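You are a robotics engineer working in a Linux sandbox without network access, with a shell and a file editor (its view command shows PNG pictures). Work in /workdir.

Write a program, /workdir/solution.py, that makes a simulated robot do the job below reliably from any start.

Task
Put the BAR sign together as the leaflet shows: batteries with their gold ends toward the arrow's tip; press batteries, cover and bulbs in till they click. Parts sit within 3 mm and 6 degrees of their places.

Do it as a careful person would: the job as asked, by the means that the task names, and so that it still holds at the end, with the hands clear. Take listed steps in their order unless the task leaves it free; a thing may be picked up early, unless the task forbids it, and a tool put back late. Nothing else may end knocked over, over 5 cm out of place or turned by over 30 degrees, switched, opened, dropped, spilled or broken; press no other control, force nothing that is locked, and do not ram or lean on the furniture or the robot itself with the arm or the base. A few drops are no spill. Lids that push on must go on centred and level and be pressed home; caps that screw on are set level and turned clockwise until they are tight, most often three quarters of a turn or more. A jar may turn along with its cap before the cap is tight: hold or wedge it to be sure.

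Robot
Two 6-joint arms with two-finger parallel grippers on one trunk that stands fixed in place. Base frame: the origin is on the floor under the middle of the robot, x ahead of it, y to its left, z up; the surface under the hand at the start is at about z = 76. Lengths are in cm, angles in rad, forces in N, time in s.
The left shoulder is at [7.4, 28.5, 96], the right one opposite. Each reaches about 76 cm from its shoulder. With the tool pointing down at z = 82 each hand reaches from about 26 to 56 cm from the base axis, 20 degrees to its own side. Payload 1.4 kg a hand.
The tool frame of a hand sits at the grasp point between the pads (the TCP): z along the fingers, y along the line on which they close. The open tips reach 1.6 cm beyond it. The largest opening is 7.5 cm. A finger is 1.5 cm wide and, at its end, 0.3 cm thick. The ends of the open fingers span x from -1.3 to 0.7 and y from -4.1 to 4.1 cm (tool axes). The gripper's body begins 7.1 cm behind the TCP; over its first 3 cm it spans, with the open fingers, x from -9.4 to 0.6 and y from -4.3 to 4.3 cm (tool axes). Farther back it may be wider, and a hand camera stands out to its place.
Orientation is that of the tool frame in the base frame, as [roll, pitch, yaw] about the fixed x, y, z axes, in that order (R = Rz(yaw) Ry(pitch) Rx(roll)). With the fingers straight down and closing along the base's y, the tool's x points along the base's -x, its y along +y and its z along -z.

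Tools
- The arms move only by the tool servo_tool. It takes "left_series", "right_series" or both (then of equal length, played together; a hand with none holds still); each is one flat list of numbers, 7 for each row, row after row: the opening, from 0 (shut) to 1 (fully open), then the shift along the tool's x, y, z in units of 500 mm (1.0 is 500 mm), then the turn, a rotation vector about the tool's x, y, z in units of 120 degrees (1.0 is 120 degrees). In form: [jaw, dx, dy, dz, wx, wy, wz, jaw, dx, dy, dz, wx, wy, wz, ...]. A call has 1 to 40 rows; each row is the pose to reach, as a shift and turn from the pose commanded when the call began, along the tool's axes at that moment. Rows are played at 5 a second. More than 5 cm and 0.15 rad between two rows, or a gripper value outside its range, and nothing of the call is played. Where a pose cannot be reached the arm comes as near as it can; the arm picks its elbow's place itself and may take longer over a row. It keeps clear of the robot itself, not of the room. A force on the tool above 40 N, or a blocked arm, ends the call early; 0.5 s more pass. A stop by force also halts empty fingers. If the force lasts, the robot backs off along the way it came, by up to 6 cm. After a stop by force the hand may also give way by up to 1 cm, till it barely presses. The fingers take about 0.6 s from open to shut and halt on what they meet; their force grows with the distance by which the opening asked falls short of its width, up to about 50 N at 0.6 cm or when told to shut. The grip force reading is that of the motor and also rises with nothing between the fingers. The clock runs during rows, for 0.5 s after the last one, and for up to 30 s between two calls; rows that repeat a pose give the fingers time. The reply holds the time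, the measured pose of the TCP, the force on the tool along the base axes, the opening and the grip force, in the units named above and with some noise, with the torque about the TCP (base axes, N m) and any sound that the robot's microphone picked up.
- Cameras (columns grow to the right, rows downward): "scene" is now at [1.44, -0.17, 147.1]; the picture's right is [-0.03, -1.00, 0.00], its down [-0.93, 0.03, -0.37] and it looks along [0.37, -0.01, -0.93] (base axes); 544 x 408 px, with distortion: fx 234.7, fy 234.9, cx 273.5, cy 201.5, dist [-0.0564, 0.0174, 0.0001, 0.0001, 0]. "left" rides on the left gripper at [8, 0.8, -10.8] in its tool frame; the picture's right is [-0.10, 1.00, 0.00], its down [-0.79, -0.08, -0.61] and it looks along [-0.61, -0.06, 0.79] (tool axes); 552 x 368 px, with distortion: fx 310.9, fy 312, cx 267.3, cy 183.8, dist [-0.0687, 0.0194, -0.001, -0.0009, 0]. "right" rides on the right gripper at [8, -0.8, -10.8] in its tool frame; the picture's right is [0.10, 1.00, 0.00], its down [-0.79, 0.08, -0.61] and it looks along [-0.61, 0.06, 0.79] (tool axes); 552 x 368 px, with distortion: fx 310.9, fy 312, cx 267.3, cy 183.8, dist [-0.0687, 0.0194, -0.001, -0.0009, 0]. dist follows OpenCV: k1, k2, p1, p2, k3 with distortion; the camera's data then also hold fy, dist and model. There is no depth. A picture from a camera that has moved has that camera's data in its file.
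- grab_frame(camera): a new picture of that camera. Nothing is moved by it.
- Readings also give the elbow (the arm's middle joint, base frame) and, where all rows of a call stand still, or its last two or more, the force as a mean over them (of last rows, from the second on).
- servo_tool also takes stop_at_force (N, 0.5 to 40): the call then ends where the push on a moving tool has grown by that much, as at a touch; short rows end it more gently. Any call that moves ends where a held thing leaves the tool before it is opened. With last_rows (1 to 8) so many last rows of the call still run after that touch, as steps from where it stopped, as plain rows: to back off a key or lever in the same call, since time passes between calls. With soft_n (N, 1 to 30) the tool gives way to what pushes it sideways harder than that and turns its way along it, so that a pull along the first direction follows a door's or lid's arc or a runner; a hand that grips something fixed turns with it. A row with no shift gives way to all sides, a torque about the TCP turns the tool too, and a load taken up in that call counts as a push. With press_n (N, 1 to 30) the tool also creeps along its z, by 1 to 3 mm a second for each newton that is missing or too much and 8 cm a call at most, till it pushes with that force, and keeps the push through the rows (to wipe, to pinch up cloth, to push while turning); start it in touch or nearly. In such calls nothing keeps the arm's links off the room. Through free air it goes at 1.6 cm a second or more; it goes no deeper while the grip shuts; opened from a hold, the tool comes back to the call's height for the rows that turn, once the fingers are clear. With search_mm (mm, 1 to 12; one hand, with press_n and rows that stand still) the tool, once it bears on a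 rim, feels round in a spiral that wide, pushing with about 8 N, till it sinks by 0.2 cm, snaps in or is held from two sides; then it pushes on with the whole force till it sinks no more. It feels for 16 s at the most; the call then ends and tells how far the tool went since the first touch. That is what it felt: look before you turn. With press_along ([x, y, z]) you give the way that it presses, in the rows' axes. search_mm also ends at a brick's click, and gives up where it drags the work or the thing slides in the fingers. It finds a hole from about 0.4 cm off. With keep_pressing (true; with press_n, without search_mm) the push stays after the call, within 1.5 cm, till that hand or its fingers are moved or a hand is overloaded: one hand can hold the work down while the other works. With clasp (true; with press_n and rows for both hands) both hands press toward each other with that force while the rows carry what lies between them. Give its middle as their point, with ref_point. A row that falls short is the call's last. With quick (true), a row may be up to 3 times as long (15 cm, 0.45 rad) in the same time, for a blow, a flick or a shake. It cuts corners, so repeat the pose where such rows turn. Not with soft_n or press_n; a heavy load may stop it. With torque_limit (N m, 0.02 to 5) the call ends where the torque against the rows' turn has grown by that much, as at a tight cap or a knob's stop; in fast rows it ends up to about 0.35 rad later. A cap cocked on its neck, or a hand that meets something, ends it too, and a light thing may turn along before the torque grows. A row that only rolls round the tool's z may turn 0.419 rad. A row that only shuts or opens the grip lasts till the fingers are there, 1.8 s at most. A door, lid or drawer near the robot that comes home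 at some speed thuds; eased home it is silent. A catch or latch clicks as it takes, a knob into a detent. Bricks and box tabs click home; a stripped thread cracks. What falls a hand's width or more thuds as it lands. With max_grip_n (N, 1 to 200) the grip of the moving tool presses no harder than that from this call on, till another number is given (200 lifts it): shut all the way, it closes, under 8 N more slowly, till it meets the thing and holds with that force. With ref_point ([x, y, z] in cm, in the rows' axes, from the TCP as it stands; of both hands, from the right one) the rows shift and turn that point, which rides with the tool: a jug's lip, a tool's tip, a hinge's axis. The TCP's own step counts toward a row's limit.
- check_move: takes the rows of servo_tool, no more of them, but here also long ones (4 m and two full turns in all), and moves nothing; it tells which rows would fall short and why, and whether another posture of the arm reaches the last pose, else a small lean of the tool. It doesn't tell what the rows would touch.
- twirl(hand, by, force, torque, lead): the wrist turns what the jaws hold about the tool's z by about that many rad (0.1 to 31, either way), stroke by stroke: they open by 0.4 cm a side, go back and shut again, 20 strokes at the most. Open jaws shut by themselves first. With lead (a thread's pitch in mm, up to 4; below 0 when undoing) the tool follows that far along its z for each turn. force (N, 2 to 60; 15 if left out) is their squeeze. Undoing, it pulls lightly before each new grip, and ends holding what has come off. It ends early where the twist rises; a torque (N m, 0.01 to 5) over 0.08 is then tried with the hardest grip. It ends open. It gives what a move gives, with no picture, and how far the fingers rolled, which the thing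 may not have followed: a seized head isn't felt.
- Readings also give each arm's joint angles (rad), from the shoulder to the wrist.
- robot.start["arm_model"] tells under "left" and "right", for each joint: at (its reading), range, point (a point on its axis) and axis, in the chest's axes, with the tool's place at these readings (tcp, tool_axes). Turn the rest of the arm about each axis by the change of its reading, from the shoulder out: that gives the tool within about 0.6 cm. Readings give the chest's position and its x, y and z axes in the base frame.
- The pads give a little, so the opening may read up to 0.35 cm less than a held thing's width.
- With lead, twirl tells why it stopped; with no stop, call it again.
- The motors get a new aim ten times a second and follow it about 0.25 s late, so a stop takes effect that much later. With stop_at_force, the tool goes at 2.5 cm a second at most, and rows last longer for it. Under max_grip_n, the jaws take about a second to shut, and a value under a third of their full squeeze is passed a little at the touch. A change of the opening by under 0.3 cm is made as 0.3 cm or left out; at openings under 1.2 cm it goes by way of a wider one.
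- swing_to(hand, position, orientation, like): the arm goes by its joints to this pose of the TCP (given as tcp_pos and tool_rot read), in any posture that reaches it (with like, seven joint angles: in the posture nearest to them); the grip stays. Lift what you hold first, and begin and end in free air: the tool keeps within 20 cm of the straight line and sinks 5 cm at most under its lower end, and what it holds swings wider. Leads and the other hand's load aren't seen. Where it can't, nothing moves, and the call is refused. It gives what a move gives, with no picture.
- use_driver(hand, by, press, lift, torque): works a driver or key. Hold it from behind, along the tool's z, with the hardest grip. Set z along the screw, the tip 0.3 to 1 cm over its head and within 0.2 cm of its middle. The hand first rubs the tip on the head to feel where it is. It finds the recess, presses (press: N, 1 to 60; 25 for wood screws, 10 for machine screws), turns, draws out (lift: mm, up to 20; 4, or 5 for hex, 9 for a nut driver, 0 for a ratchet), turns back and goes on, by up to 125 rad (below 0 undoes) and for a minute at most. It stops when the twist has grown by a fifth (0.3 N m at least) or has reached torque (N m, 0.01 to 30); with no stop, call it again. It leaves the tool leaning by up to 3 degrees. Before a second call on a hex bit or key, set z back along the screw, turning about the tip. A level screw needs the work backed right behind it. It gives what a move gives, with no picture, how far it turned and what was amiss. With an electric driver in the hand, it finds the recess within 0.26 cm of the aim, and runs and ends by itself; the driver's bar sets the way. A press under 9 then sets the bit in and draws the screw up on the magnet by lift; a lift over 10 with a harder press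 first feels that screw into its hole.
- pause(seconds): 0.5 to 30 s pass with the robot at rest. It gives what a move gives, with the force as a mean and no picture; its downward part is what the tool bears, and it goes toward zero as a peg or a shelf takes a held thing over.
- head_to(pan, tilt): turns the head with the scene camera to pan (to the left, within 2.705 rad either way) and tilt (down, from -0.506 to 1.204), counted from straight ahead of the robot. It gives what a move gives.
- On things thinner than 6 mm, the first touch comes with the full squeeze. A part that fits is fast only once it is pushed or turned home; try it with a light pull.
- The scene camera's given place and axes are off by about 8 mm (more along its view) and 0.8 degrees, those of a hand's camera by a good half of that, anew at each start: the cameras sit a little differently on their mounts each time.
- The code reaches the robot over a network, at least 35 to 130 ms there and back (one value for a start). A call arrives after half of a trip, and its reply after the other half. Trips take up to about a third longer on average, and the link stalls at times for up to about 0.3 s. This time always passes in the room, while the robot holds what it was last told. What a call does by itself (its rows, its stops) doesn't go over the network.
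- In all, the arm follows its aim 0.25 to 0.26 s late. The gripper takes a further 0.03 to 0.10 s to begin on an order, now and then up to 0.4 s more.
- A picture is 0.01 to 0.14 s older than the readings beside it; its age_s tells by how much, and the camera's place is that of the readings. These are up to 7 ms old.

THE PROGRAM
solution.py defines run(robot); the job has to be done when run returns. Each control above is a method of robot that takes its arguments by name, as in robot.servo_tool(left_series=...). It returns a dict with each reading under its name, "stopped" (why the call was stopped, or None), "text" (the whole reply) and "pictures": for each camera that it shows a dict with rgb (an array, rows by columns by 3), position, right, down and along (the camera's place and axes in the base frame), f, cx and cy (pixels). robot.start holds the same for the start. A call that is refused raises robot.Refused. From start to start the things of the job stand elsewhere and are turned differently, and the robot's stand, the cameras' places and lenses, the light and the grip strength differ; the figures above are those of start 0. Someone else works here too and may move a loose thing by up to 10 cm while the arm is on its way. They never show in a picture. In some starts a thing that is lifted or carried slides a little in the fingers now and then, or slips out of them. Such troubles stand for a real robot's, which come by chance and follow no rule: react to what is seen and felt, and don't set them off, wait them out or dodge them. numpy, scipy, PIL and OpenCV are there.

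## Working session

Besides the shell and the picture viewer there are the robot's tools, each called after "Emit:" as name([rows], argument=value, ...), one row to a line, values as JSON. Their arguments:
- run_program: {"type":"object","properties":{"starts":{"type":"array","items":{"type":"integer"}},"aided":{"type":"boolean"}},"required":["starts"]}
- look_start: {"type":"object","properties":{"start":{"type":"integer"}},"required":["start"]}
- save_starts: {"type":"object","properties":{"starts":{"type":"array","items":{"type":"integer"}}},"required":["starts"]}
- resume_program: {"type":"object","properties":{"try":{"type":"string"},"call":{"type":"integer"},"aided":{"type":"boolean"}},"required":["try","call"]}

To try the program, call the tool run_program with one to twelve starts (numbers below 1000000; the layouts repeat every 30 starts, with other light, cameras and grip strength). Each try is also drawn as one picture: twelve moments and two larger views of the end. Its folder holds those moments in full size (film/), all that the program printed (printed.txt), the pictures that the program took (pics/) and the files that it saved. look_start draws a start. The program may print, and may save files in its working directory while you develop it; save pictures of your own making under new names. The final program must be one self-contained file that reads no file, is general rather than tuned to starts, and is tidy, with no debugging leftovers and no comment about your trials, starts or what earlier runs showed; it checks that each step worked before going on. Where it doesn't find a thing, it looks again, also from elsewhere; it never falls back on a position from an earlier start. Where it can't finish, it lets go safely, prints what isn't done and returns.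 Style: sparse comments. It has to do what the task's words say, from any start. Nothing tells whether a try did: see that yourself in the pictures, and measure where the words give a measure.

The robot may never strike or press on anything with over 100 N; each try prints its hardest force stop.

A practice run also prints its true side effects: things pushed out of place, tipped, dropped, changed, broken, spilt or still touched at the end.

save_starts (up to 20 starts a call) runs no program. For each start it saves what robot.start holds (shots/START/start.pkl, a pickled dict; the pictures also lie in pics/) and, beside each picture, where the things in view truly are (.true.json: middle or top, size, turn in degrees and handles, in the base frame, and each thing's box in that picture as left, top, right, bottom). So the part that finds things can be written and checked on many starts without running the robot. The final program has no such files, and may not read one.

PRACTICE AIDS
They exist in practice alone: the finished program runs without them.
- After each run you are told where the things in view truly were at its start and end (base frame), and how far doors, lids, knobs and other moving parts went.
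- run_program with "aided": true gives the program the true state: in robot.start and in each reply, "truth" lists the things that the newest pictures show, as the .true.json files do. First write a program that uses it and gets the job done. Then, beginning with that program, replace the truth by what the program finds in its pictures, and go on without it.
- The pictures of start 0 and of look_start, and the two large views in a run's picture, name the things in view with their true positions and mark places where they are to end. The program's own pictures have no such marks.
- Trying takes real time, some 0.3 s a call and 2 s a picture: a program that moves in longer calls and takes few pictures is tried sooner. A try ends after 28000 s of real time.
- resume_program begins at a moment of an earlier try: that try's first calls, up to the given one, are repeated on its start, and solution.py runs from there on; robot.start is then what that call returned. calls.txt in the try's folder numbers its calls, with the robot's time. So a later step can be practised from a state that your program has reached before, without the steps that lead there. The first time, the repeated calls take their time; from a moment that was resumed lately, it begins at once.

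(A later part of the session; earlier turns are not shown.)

View /workdir/runs/003_start0/film.png

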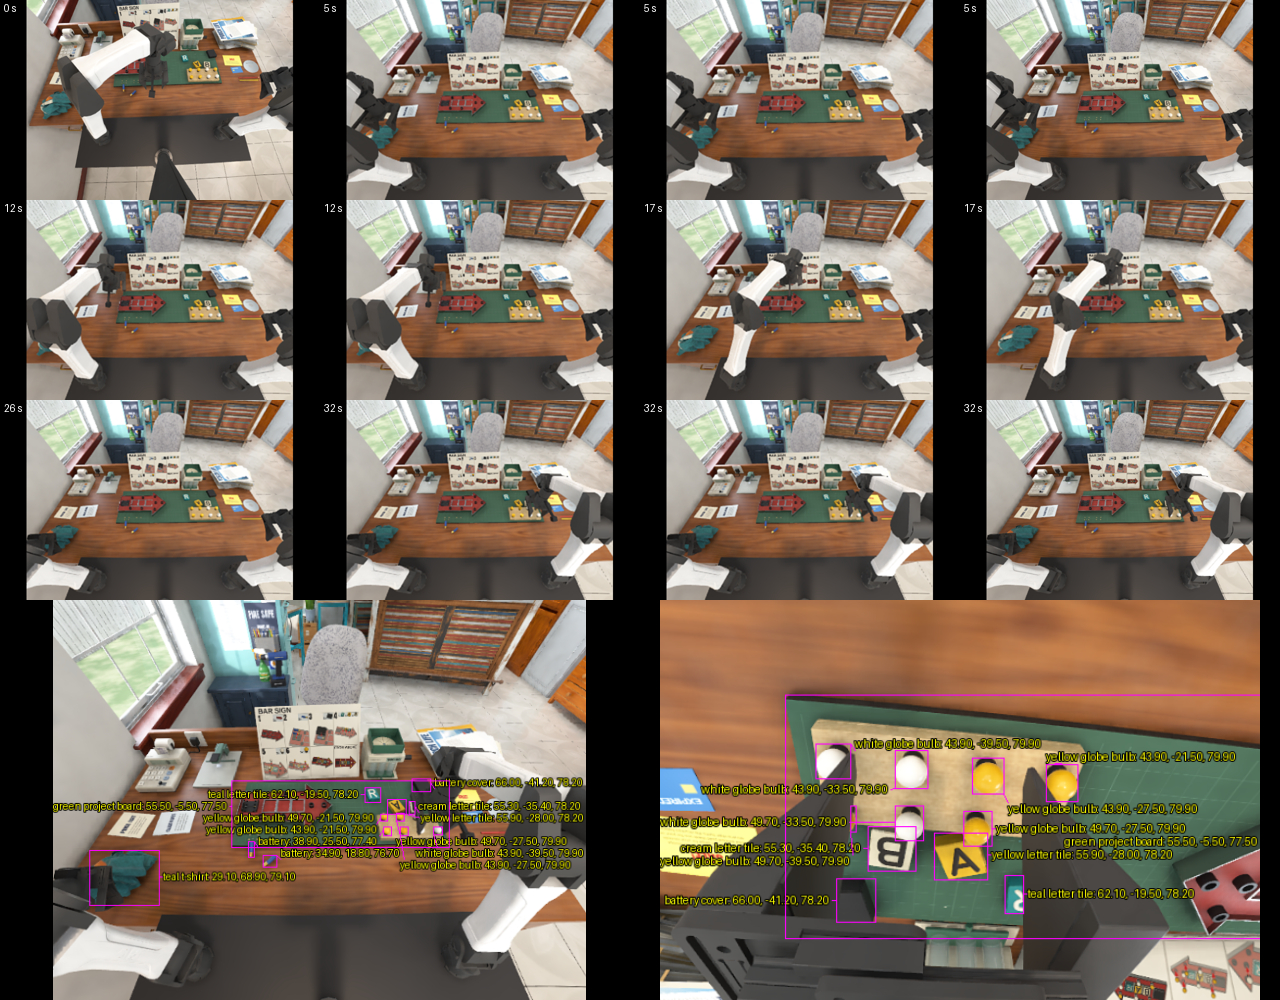

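```bash
cd /workdir; cat > tools.py <<'EOF'
import cv2, numpy as np, sys
def sheet(files, out, cols=2, scale=1.0, flip=False, crop=None):
    ims=[]
    for f in files:
        im=cv2.imread(f) if isinstance(f,str) else f
        if crop: im=im[crop[1]:crop[3],crop[0]:crop[2]]
        if flip: im=im[::-1,::-1]
        im=cv2.resize(im,None,fx=scale,fy=scale,interpolation=cv2.INTER_CUBIC)
        if isinstance(f,str): cv2.putText(im,f.split('/')[-1][:-4],(4,14),0,0.5,(0,255,255),1)
        ims.append(im)
    h=max(i.shape[0] for i in ims); w=max(i.shape[1] for i in ims)
    ims=[cv2.copyMakeBorder(i,0,h-i.shape[0],0,w-i.shape[1],0) for i in ims]
    while len(ims)%cols: ims.append(np.zeros_like(ims[0]))
    cv2.imwrite(out,np.vstack([np.hstack(ims[i:i+cols]) for i in range(0,len(ims),cols)]))
EOF
python3 -c "
from tools import *
import glob
sheet(['runs/003_start0/pics/004_scene.png'],'v/a.png',1,4,crop=(130,80,440,290))
sheet(sorted(glob.glob('runs/003_start0/pics/0*_left.png'))[1:],'v/b.png',3,1,flip=True)
"
```

```text
(no output)
```

View /workdir/v/a.png

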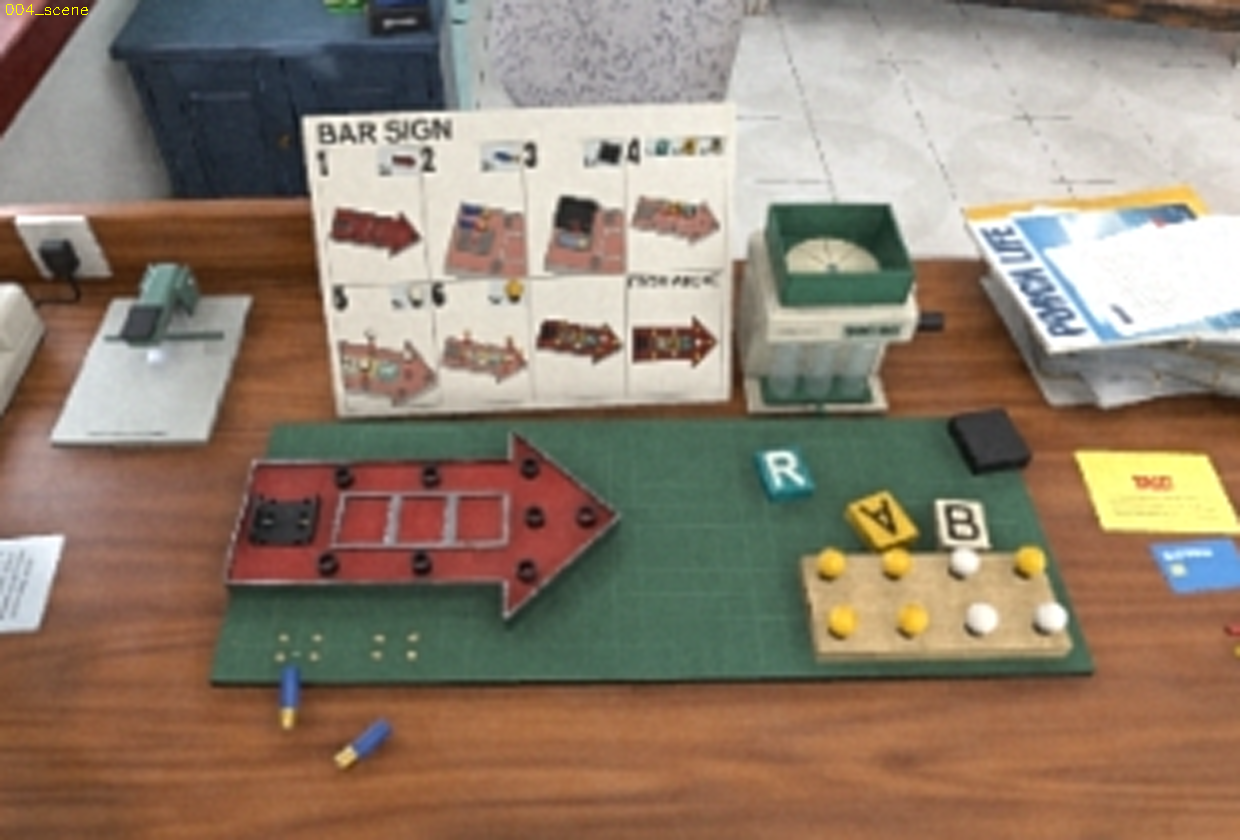

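View /workdir/v/b.png

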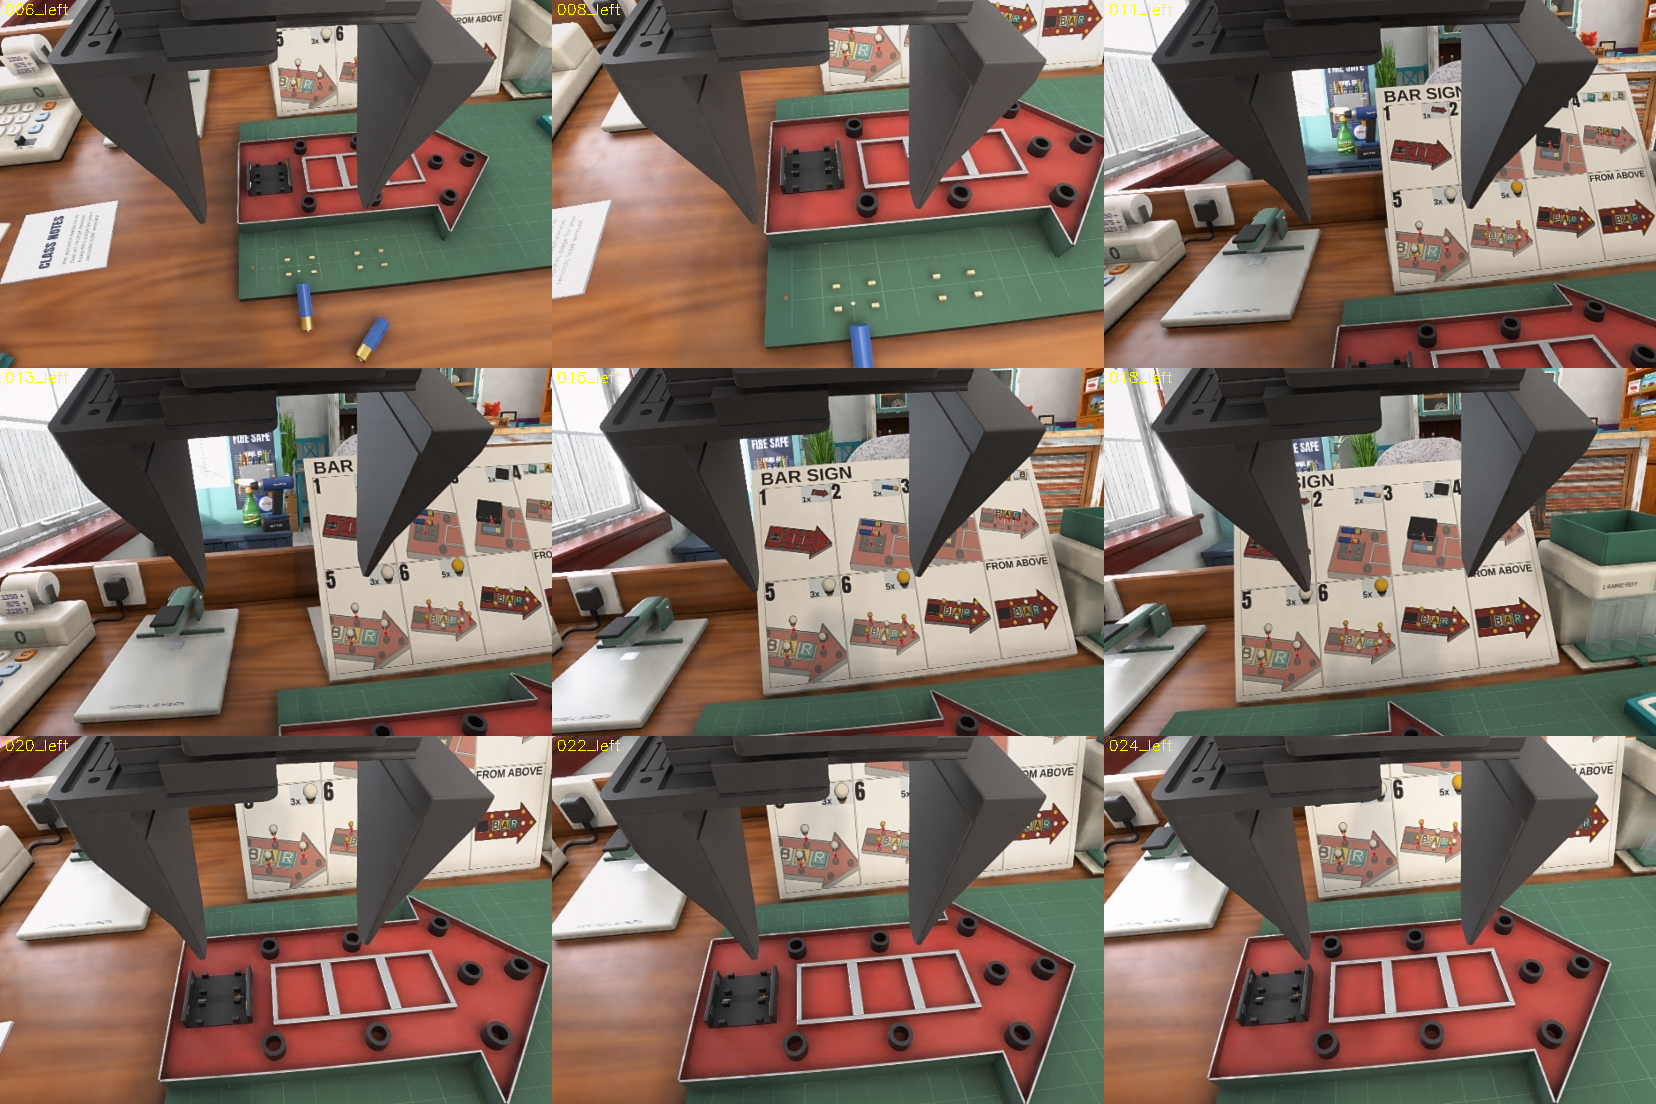

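```bash
cd /workdir; cat > kin.py <<'EOF'
import numpy as np, pickle
from scipy.spatial.transform import Rotation as Rot
DOWN = np.diag([-1., 1., -1.])
def rpy(r): return Rot.from_euler('xyz', r).as_matrix()
def rv(w): return Rot.from_rotvec(w).as_matrix()
def Rz(a): return rv([0,0,a])
def Ry(a): return rv([0,a,0])
def Rx(a): return rv([a,0,0])
def axrot(a,t):
    K=np.array([[0,-a[2],a[1]],[a[2],0,-a[0]],[-a[1],a[0],0]])
    return np.eye(3)+np.sin(t)*K+(1-np.cos(t))*K@K
class Kin:
    def __init__(s, start, side):
        m=start['arm_model'][side]; use=[0,1,3,4,5,6]
        s.use=use
        s.at=np.array(m['at'])[use]; s.rng=np.array(m['range'])[use]
        c=np.array(start['chest position']); A=np.array(start['chest axes']).T
        s.pt=np.array(m['point'])[use]@A.T+c
        ax=np.array(m['axis'])[use]@A.T; s.ax=ax/np.linalg.norm(ax,axis=1)[:,None]
        s.tcp=A@np.array(m['tcp'])+c
        U,_,V=np.linalg.svd(A@np.array(m['tool_axes']).T); s.R=U@V
    def fk(s,q,full=False):
        R=np.eye(3); t=np.zeros(3); P=[];Ax=[]
        for i in range(6):
            P.append(R@s.pt[i]+t); Ax.append(R@s.ax[i])
            Q=axrot(s.ax[i],q[i]-s.at[i])
            t=t+R@(s.pt[i]-Q@s.pt[i]); R=R@Q
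        p=R@s.tcp+t
        if full: return p,R@s.R,np.array(P),np.array(Ax)
        return p,R@s.R
    def ik(s,p,R,q):
        q=np.array(q,float)
        for it in range(40):
            pp,RR,P,Ax=s.fk(q,True)
            e=np.r_[(p-pp)/30,Rot.from_matrix(R@RR.T).as_rotvec()]
            if np.abs(e).max()<1e-5: break
            J=np.vstack([np.cross(Ax,pp-P).T/30,Ax.T])
            d=np.linalg.solve(J.T@J+1e-4*np.eye(6),J.T@e)
            q+=d*min(1,0.4/np.abs(d).max())
        margin=np.minimum(q-s.rng[:,0],s.rng[:,1]-q)
        return q,(margin.min() if np.abs(e).max()<1e-3 else -9)
EOF
python3 -c "
from kin import *
s=pickle.load(open('shots/0/start.pkl','rb'))
k=Kin(s,'left')
print(k.fk([-0.565, 0.028, 1.639, 1.47, 1.581, -0.569]))
for side in ['left']:
  k=Kin(s,side)
  for pitch in [0,-0.3,0.3]:
   for z in [78,82,88,94,100]:
    print('pitch',pitch,'z',z)
    for r in range(20,80,5):
        q,m=k.ik(np.array([6+r,30,z]),Ry(pitch)@DOWN,[0,0.5,1.5,1,1.57,0])
        print('  r%d:%.2f'%(r,m),end='')
    print()
"

```

```text
(array([ 24.99154988,  45.04133562, 101.99623968]), array([[-0.99998989,  0.00422533, -0.00153524],
       [ 0.00420811,  0.99993013,  0.01104681],
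       [ 0.00158181,  0.01104024, -0.9999378 ]]))
pitch 0 z 78
  r20:0.60  r25:0.82  r30:0.93  r35:0.81  r40:0.67  r45:0.48  r50:-9.00  r55:-9.00  r60:-9.00  r65:-9.00  r70:-9.00  r75:-9.00
pitch 0 z 82
  r20:0.66  r25:0.86  r30:0.79  r35:0.69  r40:0.55  r45:0.36  r50:-9.00  r55:-9.00  r60:-9.00  r65:-9.00  r70:-9.00  r75:-9.00
pitch 0 z 88
  r20:0.63  r25:0.61  r30:0.56  r35:0.48  r40:0.36  r45:0.13  r50:-9.00  r55:-9.00  r60:-9.00  r65:-9.00  r70:-9.00  r75:-9.00
pitch 0 z 94
  r20:0.38  r25:0.37  r30:0.34  r35:0.26  r40:0.12  r45:-9.00  r50:-9.00  r55:-9.00  r60:-9.00  r65:-9.00  r70:-9.00  r75:-9.00
pitch 0 z 100
  r20:0.14  r25:0.14  r30:0.10  r35:0.01  r40:-0.20  r45:-9.00  r50:-9.00  r55:-9.00  r60:-9.00  r65:-9.00  r70:-9.00  r75:-9.00
pitch -0.3 z 78
  r20:0.32  r25:0.51  r30:0.72  r35:0.95  r40:1.16  r45:1.03  r50:0.87  r55:0.60  r60:-9.00  r65:-9.00  r70:-9.00  r75:-9.00
pitch -0.3 z 82
  r20:0.39  r25:0.58  r30:0.78  r35:1.00  r40:1.03  r45:0.91  r50:0.75  r55:0.44  r60:-9.00  r65:-9.00  r70:-9.00  r75:-9.00
pitch -0.3 z 88
  r20:0.56  r25:0.72  r30:0.91  r35:0.88  r40:0.82  r45:0.71  r50:0.55  r55:-9.00  r60:-9.00  r65:-9.00  r70:-9.00  r75:-9.00
pitch -0.3 z 94
  r20:0.59  r25:0.65  r30:0.67  r35:0.65  r40:0.59  r45:0.49  r50:0.28  r55:-9.00  r60:-9.00  r65:-9.00  r70:-9.00  r75:-9.00
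pitch -0.3 z 100
  r20:0.36  r25:0.41  r30:0.43  r35:0.41  r40:0.35  r45:0.22  r50:-9.00  r55:-9.00  r60:-9.00  r65:-9.00  r70:-9.00  r75:-9.00
pitch 0.3 z 78
  r20:0.78  r25:0.66  r30:0.53  r35:0.37  r40:0.13  r45:-9.00  r50:-9.00  r55:-9.00  r60:-9.00  r65:-9.00  r70:-9.00  r75:-9.00
pitch 0.3 z 82
  r20:0.63  r25:0.53  r30:0.41  r35:0.26  r40:0.02  r45:-9.00  r50:-9.00  r55:-9.00  r60:-9.00  r65:-9.00  r70:-9.00  r75:-9.00
pitch 0.3 z 88
  r20:0.39  r25:0.32  r30:0.22  r35:0.07  r40:-0.23  r45:-9.00  r50:-9.00  r55:-9.00  r60:-9.00  r65:-9.00  r70:-9.00  r75:-9.00
pitch 0.3 z 94
  r20:0.16  r25:0.10  r30:0.01  r35:-0.15  r40:-9.00  r45:-9.00  r50:-9.00  r55:-9.00  r60:-9.00  r65:-9.00  r70:-9.00  r75:-9.00
pitch 0.3 z 100
  r20:-0.08  r25:-0.13  r30:-0.23  r35:-0.49  r40:-9.00  r45:-9.00  r50:-9.00  r55:-9.00  r60:-9.00  r65:-9.00  r70:-9.00  r75:-9.00
```

```bash
cd /workdir; python3 -c "
from kin import *
s=pickle.load(open('shots/0/start.pkl','rb'))
k=Kin(s,'left')
print(k.pt, k.tcp)
for z in [78,81,86,92]:
  print('z',z,end=': ')
  for deg in range(0,81,10):
    q=[0,0.5,1.5,1,1.57,0]; best=None
    for r in np.arange(35,85,0.5):
        q2,m=k.ik(np.array([6+r,30,z]),Ry(-np.radians(deg))@DOWN,q)
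        if m>0.15: best=r;q=q2
    print(deg,best,end=' | ')
  print()
import json
for s in range(20):
    th={}
    for c in ['scene','left','right']:
        for t in json.load(open(f'shots/{s}/pics/000_{c}.true.json'))['things']:
            th[(t['name'],tuple(t['centre']))]=t
    b=[t['centre'] for t in th.values() if 'bulb' in t['name']]
    o=np.array(b).min(0)
    print(s,o[:2],end=' ')
    for k_,t in sorted(th.items()):
        if 'pencil' in t['name'] or 'bulb' in t['name'] or 'board' in t['name']: continue
        c=np.array(t['centre']); base=np.array([6,30 if c[1]>0 else -30])
        print('%s(%.0f,%.0f r%.0f y%.0f t%d)'%(t['name'].replace('battery cover','COV')[:3],c[0],c[1],np.linalg.norm(c[:2]-base),t['yaw'],t['tilt']),end=' ')
    print()
"

```

```text
[[  5.996     29.9988    91.92    ]
 [  7.36571   28.548526  96.01    ]
 [ 14.254256  21.277148 120.44    ]
 [ 31.470618   3.083704 123.4     ]
 [ 34.220038   0.183154 116.02    ]
 [ 31.520612   3.053694 112.47    ]] [27.200612  3.054558 99.34    ]
z 78: 0 48.5 | 10 53.0 | 20 57.0 | 30 61.5 | 40 65.5 | 50 69.0 | 60 72.0 | 70 74.0 | 80 75.5 | 
z 81: 0 48.0 | 10 52.5 | 20 56.5 | 30 61.0 | 40 65.0 | 50 69.0 | 60 72.0 | 70 74.5 | 80 76.0 | 
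z 86: 0 45.5 | 10 51.0 | 20 55.5 | 30 60.0 | 40 64.0 | 50 68.0 | 60 71.5 | 70 74.5 | 80 76.5 | 
z 92: 0 41.0 | 10 48.0 | 20 53.5 | 30 58.0 | 40 62.5 | 50 67.0 | 60 70.5 | 70 74.0 | 80 76.0 | 
0 [ 43.9 -39.5] bat(35,19 r31 y135 t0) bat(39,26 r33 y-179 t19) COV(66,-41 r61 y9 t0) cre(55,-35 r50 y-96 t0) tea(62,-20 r57 y-81 t0) yel(56,-28 r50 y111 t0) 
1 [ 48.9 -34.5] bat(43,15 r40 y-28 t113) bat(46,31 r40 y145 t0) COV(77,-34 r71 y85 t16) cre(64,-19 r59 y-102 t0) tea(64,-33 r58 y106 t0) yel(72,-14 r68 y94 t0) 
2 [ 43.9 -39.5] arr(56,15 r52 y-90 t0) bat(36,22 r31 y91 t16) bat(44,17 r40 y-90 t0) COV(70,-41 r65 y-80 t0) cre(57,-32 r51 y-90 t0) tea(58,-42 r53 y-141 t0) yel(62,-24 r57 y58 t0) 
3 [ 48.9 -34.5] bat(40,33 r34 y-143 t0) bat(42,19 r38 y114 t0) COV(70,-39 r65 y102 t18) cre(64,-24 r58 y165 t0) tea(71,-31 r65 y9 t0) yel(71,-24 r65 y82 t0) 
4 [ 43.9 -39.5] arr(56,15 r52 y-90 t0) bat(41,29 r35 y-168 t0) bat(42,11 r41 y-99 t0) COV(71,-40 r66 y59 t16) cre(57,-20 r52 y-66 t0) tea(58,-44 r53 y173 t0) yel(58,-31 r52 y88 t0) 
5 [ 48.9 -44.5] arr(61,10 r59 y-90 t0) bat(43,18 r39 y85 t0) bat(49,12 r46 y-90 t0) COV(70,-50 r67 y-4 t21) cre(71,-33 r65 y-177 t0) tea(62,-45 r58 y-90 t0) yel(62,-28 r56 y156 t0) 
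6 [ 43.9 -39.5] bat(38,30 r32 y78 t0) bat(38,17 r34 y159 t0) COV(70,-42 r66 y-22 t16) cre(57,-32 r51 y-90 t0) tea(55,-39 r50 y-93 t0) yel(61,-23 r56 y35 t0) 
7 [ 48.9 -44.5] arr(61,10 r59 y-90 t0) bat(41,9 r41 y140 t84) bat(43,20 r39 y-58 t0) COV(71,-42 r66 y-90 t0) cre(71,-34 r65 y162 t0) tea(61,-37 r55 y-34 t0) yel(66,-25 r61 y138 t0) 
8 [ 48.9 -44.5] bat(40,22 r35 y122 t0) bat(43,12 r41 y-154 t24) COV(76,-44 r72 y85 t18) cre(72,-26 r66 y61 t0) tea(65,-50 r62 y27 t19) yel(62,-30 r56 y-82 t0) 
9 [ 48.9 -44.5] arr(61,10 r59 y-90 t0) bat(40,21 r35 y145 t0) bat(42,11 r41 y141 t0) COV(70,-41 r65 y36 t0) cre(61,-47 r58 y-85 t0) tea(64,-30 r58 y-4 t0) yel(71,-31 r65 y-90 t0) 
10 [ 48.9 -34.5] bat(40,13 r38 y-39 t157) bat(42,38 r37 y-158 t0) COV(70,-26 r64 y-110 t0) cre(61,-29 r55 y36 t0) tea(62,-36 r56 y95 t0) yel(66,-17 r61 y74 t0) 
11 [ 48.9 -34.5] bat(41,28 r35 y50 t0) bat(42,23 r36 y-139 t118) COV(70,-27 r64 y-17 t0) cre(61,-32 r55 y-66 t0) tea(63,-40 r58 y-20 t17) yel(71,-17 r66 y-7 t0) 
12 [ 48.9 -34.5] bat(41,35 r35 y-175 t0) bat(46,21 r41 y68 t0) COV(74,-36 r68 y-102 t0) cre(61,-16 r57 y-128 t0) tea(65,-39 r59 y3 t0) yel(72,-15 r67 y160 t0) 
13 [ 43.9 -39.5] bat(38,28 r32 y-129 t0) bat(42,12 r40 y-108 t0) COV(65,-41 r60 y-6 t0) cre(59,-20 r54 y132 t0) tea(46,-45 r43 y90 t29) yel(67,-31 r61 y-88 t0) 
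14 [ 48.9 -44.5] bat(43,9 r42 y-146 t70) bat(43,15 r40 y47 t0) COV(71,-42 r66 y-90 t0) cre(61,-34 r55 y110 t0) tea(56,-50 r54 y-101 t22) yel(60,-25 r55 y66 t0) 
15 [ 48.9 -34.5] bat(40,25 r35 y94 t0) bat(46,16 r42 y-172 t0) COV(72,-34 r66 y-122 t0) cre(62,-14 r58 y154 t0) tea(63,-34 r57 y-78 t0) yel(71,-20 r66 y128 t0) 
16 [ 48.9 -34.5] bat(39,24 r33 y162 t0) bat(41,30 r35 y-100 t67) COV(74,-37 r69 y-178 t14) cre(63,-23 r57 y-90 t0) tea(62,-31 r56 y-124 t0) yel(65,-14 r61 y-126 t0) 
17 [ 43.9 -39.5] bat(34,20 r30 y-29 t137) bat(37,17 r34 y-13 t0) COV(63,-43 r59 y-98 t0) cre(57,-32 r51 y-90 t0) tea(57,-20 r52 y44 t0) yel(65,-26 r59 y-18 t0) 
18 [ 48.9 -34.5] bat(37,37 r32 y61 t47) bat(42,19 r37 y-138 t81) COV(76,-33 r70 y-59 t15) cre(62,-38 r57 y-129 t0) tea(61,-20 r56 y144 t0) yel(70,-19 r65 y-175 t0) 
19 [ 48.9 -34.5] bat(42,28 r36 y-45 t0) bat(42,16 r39 y-44 t0) COV(74,-33 r69 y95 t0) cre(62,-22 r56 y66 t0) tea(62,-35 r56 y-90 t0) yel(71,-17 r66 y-19 t0) 
```

```bash
cd /workdir; cat > xlib.py <<'EOF'
class Arm:
    def __init__(s, robot, side, log):
        s.r, s.side, s.log = robot, side, log
        s.k = Kin(robot.start, side)
        s.read(robot.start)
        s.cp, s.cR = s.p.copy(), s.R.copy()
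        s.jaw = s.width / 7.5
    def read(s, o):
        s.p = np.array(o[s.side + '_tcp_pos'], float); s.R = rpy(o[s.side + '_tool_rot'])
        s.q = np.array(o[s.side + '_joint angles'])[s.k.use]; s.width = o[s.side + '_width']
        s.f = np.array(o[s.side + '_contact_force'])
    def play(s, poses, jaw=None, **kw):
        if jaw is not None: s.jaw = jaw
        for i in range(0, len(poses), 40):
            rows = []
            for p, R in poses[i:i + 40]:
                rows += [s.jaw] + list(s.cR.T @ (p - s.cp) / 50) + list(Rot.from_matrix(s.cR.T @ R).as_rotvec() / (2 * np.pi / 3))
            o = s.r.servo_tool(**{s.side + '_series': [float(x) for x in rows]}, **kw)
            s.read(o); s.cp, s.cR = p, R
            extra = [k + '=' + str(v) for k, v in o.items() if not k.startswith(('left', 'right', 'chest', 'head', 'text', 'truth', 'pictures'))]
            print(s.side, p.round(2), 'err', (s.p - p).round(2), np.degrees(Rot.from_matrix(s.R @ R.T).as_rotvec()).round(2), 'F', s.f, 'w', s.width, extra)
            if o['stopped'] or np.linalg.norm(s.p - p) > 3: s.cp, s.cR = s.p.copy(), s.R.copy()
        s.log.append(('move', s.side, s.cp, s.cR, {k: v for k, v in o.items() if k != 'pictures'}))
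        return o
    def joint(s, p, R, jaw=None):
        p = np.array(p, float)
        q0, _ = s.k.ik(s.cp, s.cR, s.q); q1, m = s.k.ik(p, R, [q0[0], .8, 1.2, .8, 1.57, 0])
        if m < 0.02: print('UNREACHABLE', p, m); return None
        n = 1
        while True:
            poses = [s.k.fk(q0 + (q1 - q0) * i / n) for i in range(n + 1)]
            if all(np.linalg.norm(a[0] - b[0]) < 3.5 and Rot.from_matrix(a[1].T @ b[1]).magnitude() < .12 for a, b in zip(poses, poses[1:])): break
            n += 1
        return s.play(poses[1:] + [poses[-1]], jaw)
    def line(s, p, R=None, step=2., jaw=None, hold=1, **kw):
        p = np.array(p, float); R = s.cR if R is None else R
        w = Rot.from_matrix(R @ s.cR.T).as_rotvec()
        n = int(max(np.linalg.norm(p - s.cp) / step, np.linalg.norm(w) / .1)) + 1
        return s.play([(s.cp + (p - s.cp) * i / n, rv(w * i / n) @ s.cR) for i in list(range(1, n + 1)) + [n] * hold], jaw, **kw)
    def shot(s, tag=''):
        o = s.r.grab_frame(camera=s.side)
        s.log.append(('shot', s.side, tag, s.p, s.R, s.q, s.width, o['pictures'][s.side], o.get('truth')))
        return o
    def radial(s, p, tilt, roll=0):
        a = np.arctan2(p[1] - s.k.pt[0][1], p[0] - s.k.pt[0][0])
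        return Rz(a) @ Ry(-np.radians(tilt)) @ DOWN @ Rz(np.radians(roll))
def tool(yaw, tilt): return Rz(np.radians(yaw)) @ Ry(-np.radians(tilt)) @ DOWN
EOF
cat > x.py <<'EOF'
def run(robot):
    log = []
    L, R = Arm(robot, 'left', log), Arm(robot, 'right', log)
    print(robot.check_move(left_series=[1,0,0,0,0,0,0, 1,-1,0,0,0,0,0])['text'])
    for p, yaw, tilt in [([70,8,90],-10,55), ([72,0,88],-20,65), ([71,14,87],-5,62), ([70,12,96],-10,70),
                         ([52,28,86],0,10), ([56,28,85],0,22), ([53,28,84],-50,10), ([53,28,84],50,10),
                         ([52,18,86],0,12), ([52,12,86],-20,16), ([52,4,86],-25,22), ([56,4,85],-25,32), ([48,15,92],-15,8), ([40,15,94],-15,0),
                         ([48,15,88],-70,0), ([48,15,88],45,0), ([38,22,82],0,0)]:
        if L.joint(p, tool(yaw, tilt)): L.shot()
    L.joint([25,45,98], DOWN)
    R.joint([40,-30,96], DOWN); R.shot()
    R.joint([58,-35,88], tool(0,25)); R.shot()
    R.joint([64,-41,84], tool(-5,35)); R.shot()
    R.joint([44,-21.5,88], tool(0,0)); R.shot()
    R.line([43.9,-21.5,84], tool(0,0)); R.shot()
    pickle.dump(log, open('log.pkl', 'wb'))
EOF
cat kin.py xlib.py x.py > solution.py
```

```text
(no output)
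```

Emit:
run_program(starts=[0], aided=true)

```text
start 0: the program ran to its end; ended at 54 s after 46 calls; force stops 0; side effects: none; picture: runs/004_start0/film.png
truly, at the start (base frame, cm): cream letter tile middle [55.3, -35.4, 78.2], turned -96.0 degrees; yellow letter tile middle [55.9, -28.0, 78.2], turned 111.0 degrees; teal letter tile middle [62.1, -19.5, 78.2], turned -81.0 degrees; yellow globe bulb middle [43.9, -21.5, 79.9], turned -90.0 degrees; yellow globe bulb middle [49.7, -21.5, 79.9], turned -90.0 degrees; white globe bulb middle [43.9, -33.5, 79.9], turned -90.0 degrees; white globe bulb middle [49.7, -33.5, 79.9], turned -90.0 degrees; yellow globe bulb middle [49.7, -27.5, 79.9], turned -90.0 degrees; yellow globe bulb middle [49.7, -39.5, 79.9], turned -90.0 degrees; white globe bulb middle [43.9, -39.5, 79.9], turned -90.0 degrees; yellow globe bulb middle [43.9, -27.5, 79.9], turned -90.0 degrees; battery middle [34.9, 18.8, 76.7], turned 135.0 degrees; battery middle [38.9, 25.5, 77.4], turned -179.0 degrees; battery cover middle [66.0, -41.2, 78.2], turned 9.0 degrees; blunt pencil middle [42.5, -65.1, 76.4], turned -91.0 degrees; blunt pencil middle [44.7, -65.1, 76.4], turned -90.0 degrees
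truly, at the end (base frame, cm): cream letter tile middle [55.3, -35.4, 78.2], turned -96.0 degrees; yellow letter tile middle [55.9, -28.0, 78.2], turned 111.0 degrees; teal letter tile middle [62.1, -19.5, 78.2], turned -81.0 degrees; yellow globe bulb middle [43.9, -21.5, 79.9], turned -90.0 degrees; yellow globe bulb middle [49.7, -21.5, 79.9], turned -90.0 degrees; white globe bulb middle [43.9, -33.5, 79.9], turned -90.0 degrees; white globe bulb middle [49.7, -33.5, 79.9], turned -90.0 degrees; yellow globe bulb middle [49.7, -27.5, 79.9], turned -90.0 degrees; yellow globe bulb middle [49.7, -39.5, 79.9], turned -90.0 degrees; white globe bulb middle [43.9, -39.5, 79.9], turned -90.0 degrees; yellow globe bulb middle [43.9, -27.5, 79.9], turned -90.0 degrees; battery middle [34.9, 18.8, 76.7], turned 135.0 degrees; battery middle [38.9, 25.5, 77.4], turned -179.0 degrees; battery cover middle [66.0, -41.2, 78.2], turned 9.0 degrees; green project board middle [55.5, -5.5, 77.5], turned -90.0 degrees; teal t-shirt middle [29.1, 68.9, 79.1], its own corners (two of the hem, then the upper outer ends) [[25.9, 67.8, 76.9], [28.5, 67.1, 76.1], [34.9, 60.3, 76.1], [26.4, 78.9, 76.2]], the middle of its top edge [33.5, 70.6, 76.2], 21% lying open
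truly, parts that move: coin tube rack slides from 0 (shut) to 40 (open) mm: -0 at the start, -0 to -0 on the way, -0 at the end; coin sorter crank turns from 0 (shut) to 360 (open) degrees: -0 at the start, -0 to -0 on the way, -0 at the end
  0.  ] [-0.06  0.47  0.67] F [-5.7  1.9  0.5] w 7.5 ['stopped=None', 't=5.3']
left [71. 14. 87.] err [-0.04 -0.08 -0.48] [ 0.2   0.56 -0.19] F [ 4.8 -1.8  0. ] w 7.5 ['stopped=None', 't=7.3']
left [70. 12. 96.] err [ 0.12  0.22 -0.58] [0.11 0.6  0.53] F [ 8.3 -2.1  0. ] w 7.5 ['stopped=None', 't=8.9']
left [52. 28. 86.] err [ 0.16 -0.02  0.06] [ 0.32 -0.31  0.03] F [-6.3  0.5 -1. ] w 7.5 ['stopped=None', 't=11.9']
left [56. 28. 85.] err [-0.07 -0.05 -0.28] [-0.19  0.4   0.13] F [ 3.1 -1.3  0.8] w 7.5 ['stopped=None', 't=13.3']
left [53. 28. 84.] err [0.01 0.04 0.19] [ 0.18 -0.34  0.36] F [-11.4   0.6  -0.9] w 7.5 ['stopped=None', 't=15.9']
left [53. 28. 84.] err [-0.03 -0.13  0.09] [-0.09  0.03 -0.3 ] F [ 2.3 -0.7  0.2] w 7.5 ['stopped=None', 't=19.9']
left [52. 18. 86.] err [-0.08  0.28 -0.4 ] [0.31 0.71 0.39] F [ 4.  -0.3 -0.3] w 7.5 ['stopped=None', 't=22.5']
left [52. 12. 86.] err [-0.11  0.15 -0.14] [0.28 0.52 0.85] F [-3.1  1.3  0. ] w 7.5 ['stopped=None', 't=24.0']
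left [52.  4. 86.] err [-0.03  0.1   0.13] [ 0.09  0.4  -0.11] F [-6.2  3.1 -0.2] w 7.5 ['stopped=None', 't=25.6']
left [56.  4. 85.] err [-0.12 -0.07 -0.36] [ 0.18  0.58 -0.06] F [ 3.6 -2.6 -0.2] w 7.5 ['stopped=None', 't=26.9']
left [48. 15. 92.] err [-0.04  0.03 -0.43] [ 0.44  0.39 -0.29] F [-0.7 -0.2 -1.9] w 7.5 ['stopped=None', 't=29.0']
left [40. 15. 94.] err [ 0.3   0.18 -0.18] [ 0.31 -0.08  0.01] F [ 3.4 -1.2  1.2] w 7.5 ['stopped=None', 't=30.6']
left [48. 15. 88.] err [-0.12  0.12  0.12] [ 0.19 -0.03  0.58] F [-10.5   4.9  -1.8] w 7.5 ['stopped=None', 't=33.1']
left [48. 15. 88.] err [-0.01 -0.07 -0.21] [ 0.11  0.43 -0.51] F [-1.7  0.2 -0.7] w 7.5 ['stopped=None', 't=37.5']
left [38. 22. 82.] err [-0.03 -0.08  0.04] [0.21 0.29 0.32] F [ 5.4 -1.1  0.1] w 7.5 ['stopped=None', 't=39.9']
left [25. 45. 98.] err [ 0.14  0.11 -0.11] [0.38 0.17 0.32] F [ 1.6 -0.4 -0.4] w 7.5 ['stopped=None', 't=42.8']
right [ 40. -30.  96.] err [-0.25 -0.11  0.13] [0.21 0.   0.09] F [-3.  -1.  -1.2] w 7.5 ['stopped=None', 't=45.7']
right [ 58. -35.  88.] err [-0.19  0.11  0.1 ] [-0.03  0.42 -0.22] F [-4.   0.2 -0.1] w 7.5 ['stopped=None', 't=48.2']
right [ 64. -41.  84.] err [-0.23  0.12  0.11] [-0.22  0.53  0.03] F [-4.2  1.3  0.1] w 7.5 ['stopped=None', 't=49.8']
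right [ 44.  -21.5  88. ] err [ 0.21 -0.01 -0.13] [ 0.21 -0.   -0.03] F [ 3.5  0.2 -0.4] w 7.5 ['stopped=None', 't=52.6']
right [ 43.9 -21.5  84. ] err [ 0.11 -0.02  0.37] [ 0.32 -0.34 -0.02] F [0.3 0.3 1. ] w 7.5 ['stopped=None', 't=54.1']
```

```bash
cd /workdir; head -8 runs/004_start0/printed.txt | cut -c1-400; ls runs/004_start0/pics/*.png | xargs -n1 basename | tr '\n' ' '; python3 -c "
from tools import *
import glob
f=sorted(glob.glob('runs/004_start0/pics/0*_left.png'))[1:]
sheet(f[:4],'v/a.png',2,1.6,flip=True)
sheet(f[4:10],'v/b.png',2,1.5,flip=True)
"
```

```text
left hand would fall short: row 2 (row 2: joint 4 at its end (1 is at the shoulder); short by 44.1 cm and 0.0 rad; no clear posture reaches the last pose from here)
left [70.  8. 90.] err [-0.21 -0.02  0.12] [-0.16  0.55 -0.01] F [-5.1  1.6 -0.8] w 7.5 ['stopped=None', 't=3.8']
left [72.  0. 88.] err [-0.01  0.23  0.  ] [-0.06  0.47  0.67] F [-5.7  1.9  0.5] w 7.5 ['stopped=None', 't=5.3']
left [71. 14. 87.] err [-0.04 -0.08 -0.48] [ 0.2   0.56 -0.19] F [ 4.8 -1.8  0. ] w 7.5 ['stopped=None', 't=7.3']
left [70. 12. 96.] err [ 0.12  0.22 -0.58] [0.11 0.6  0.53] F [ 8.3 -2.1  0. ] w 7.5 ['stopped=None', 't=8.9']
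left [52. 28. 86.] err [ 0.16 -0.02  0.06] [ 0.32 -0.31  0.03] F [-6.3  0.5 -1. ] w 7.5 ['stopped=None', 't=11.9']
left [56. 28. 85.] err [-0.07 -0.05 -0.28] [-0.19  0.4   0.13] F [ 3.1 -1.3  0.8] w 7.5 ['stopped=None', 't=13.3']
left [53. 28. 84.] err [0.01 0.04 0.19] [ 0.18 -0.34  0.36] F [-11.4   0.6  -0.9] w 7.5 ['stopped=None', 't=15.9']
000_left.png 000_right.png 000_scene.png 003_left.png 006_left.png 008_left.png 010_left.png 013_left.png 015_left.png 017_left.png 020_left.png 022_left.png 024_left.png 027_left.png 029_left.png 031_left.png 034_left.png 036_left.png 039_left.png 041_left.png 045_right.png 048_right.png 050_right.png 052_right.png 055_right.png 
```

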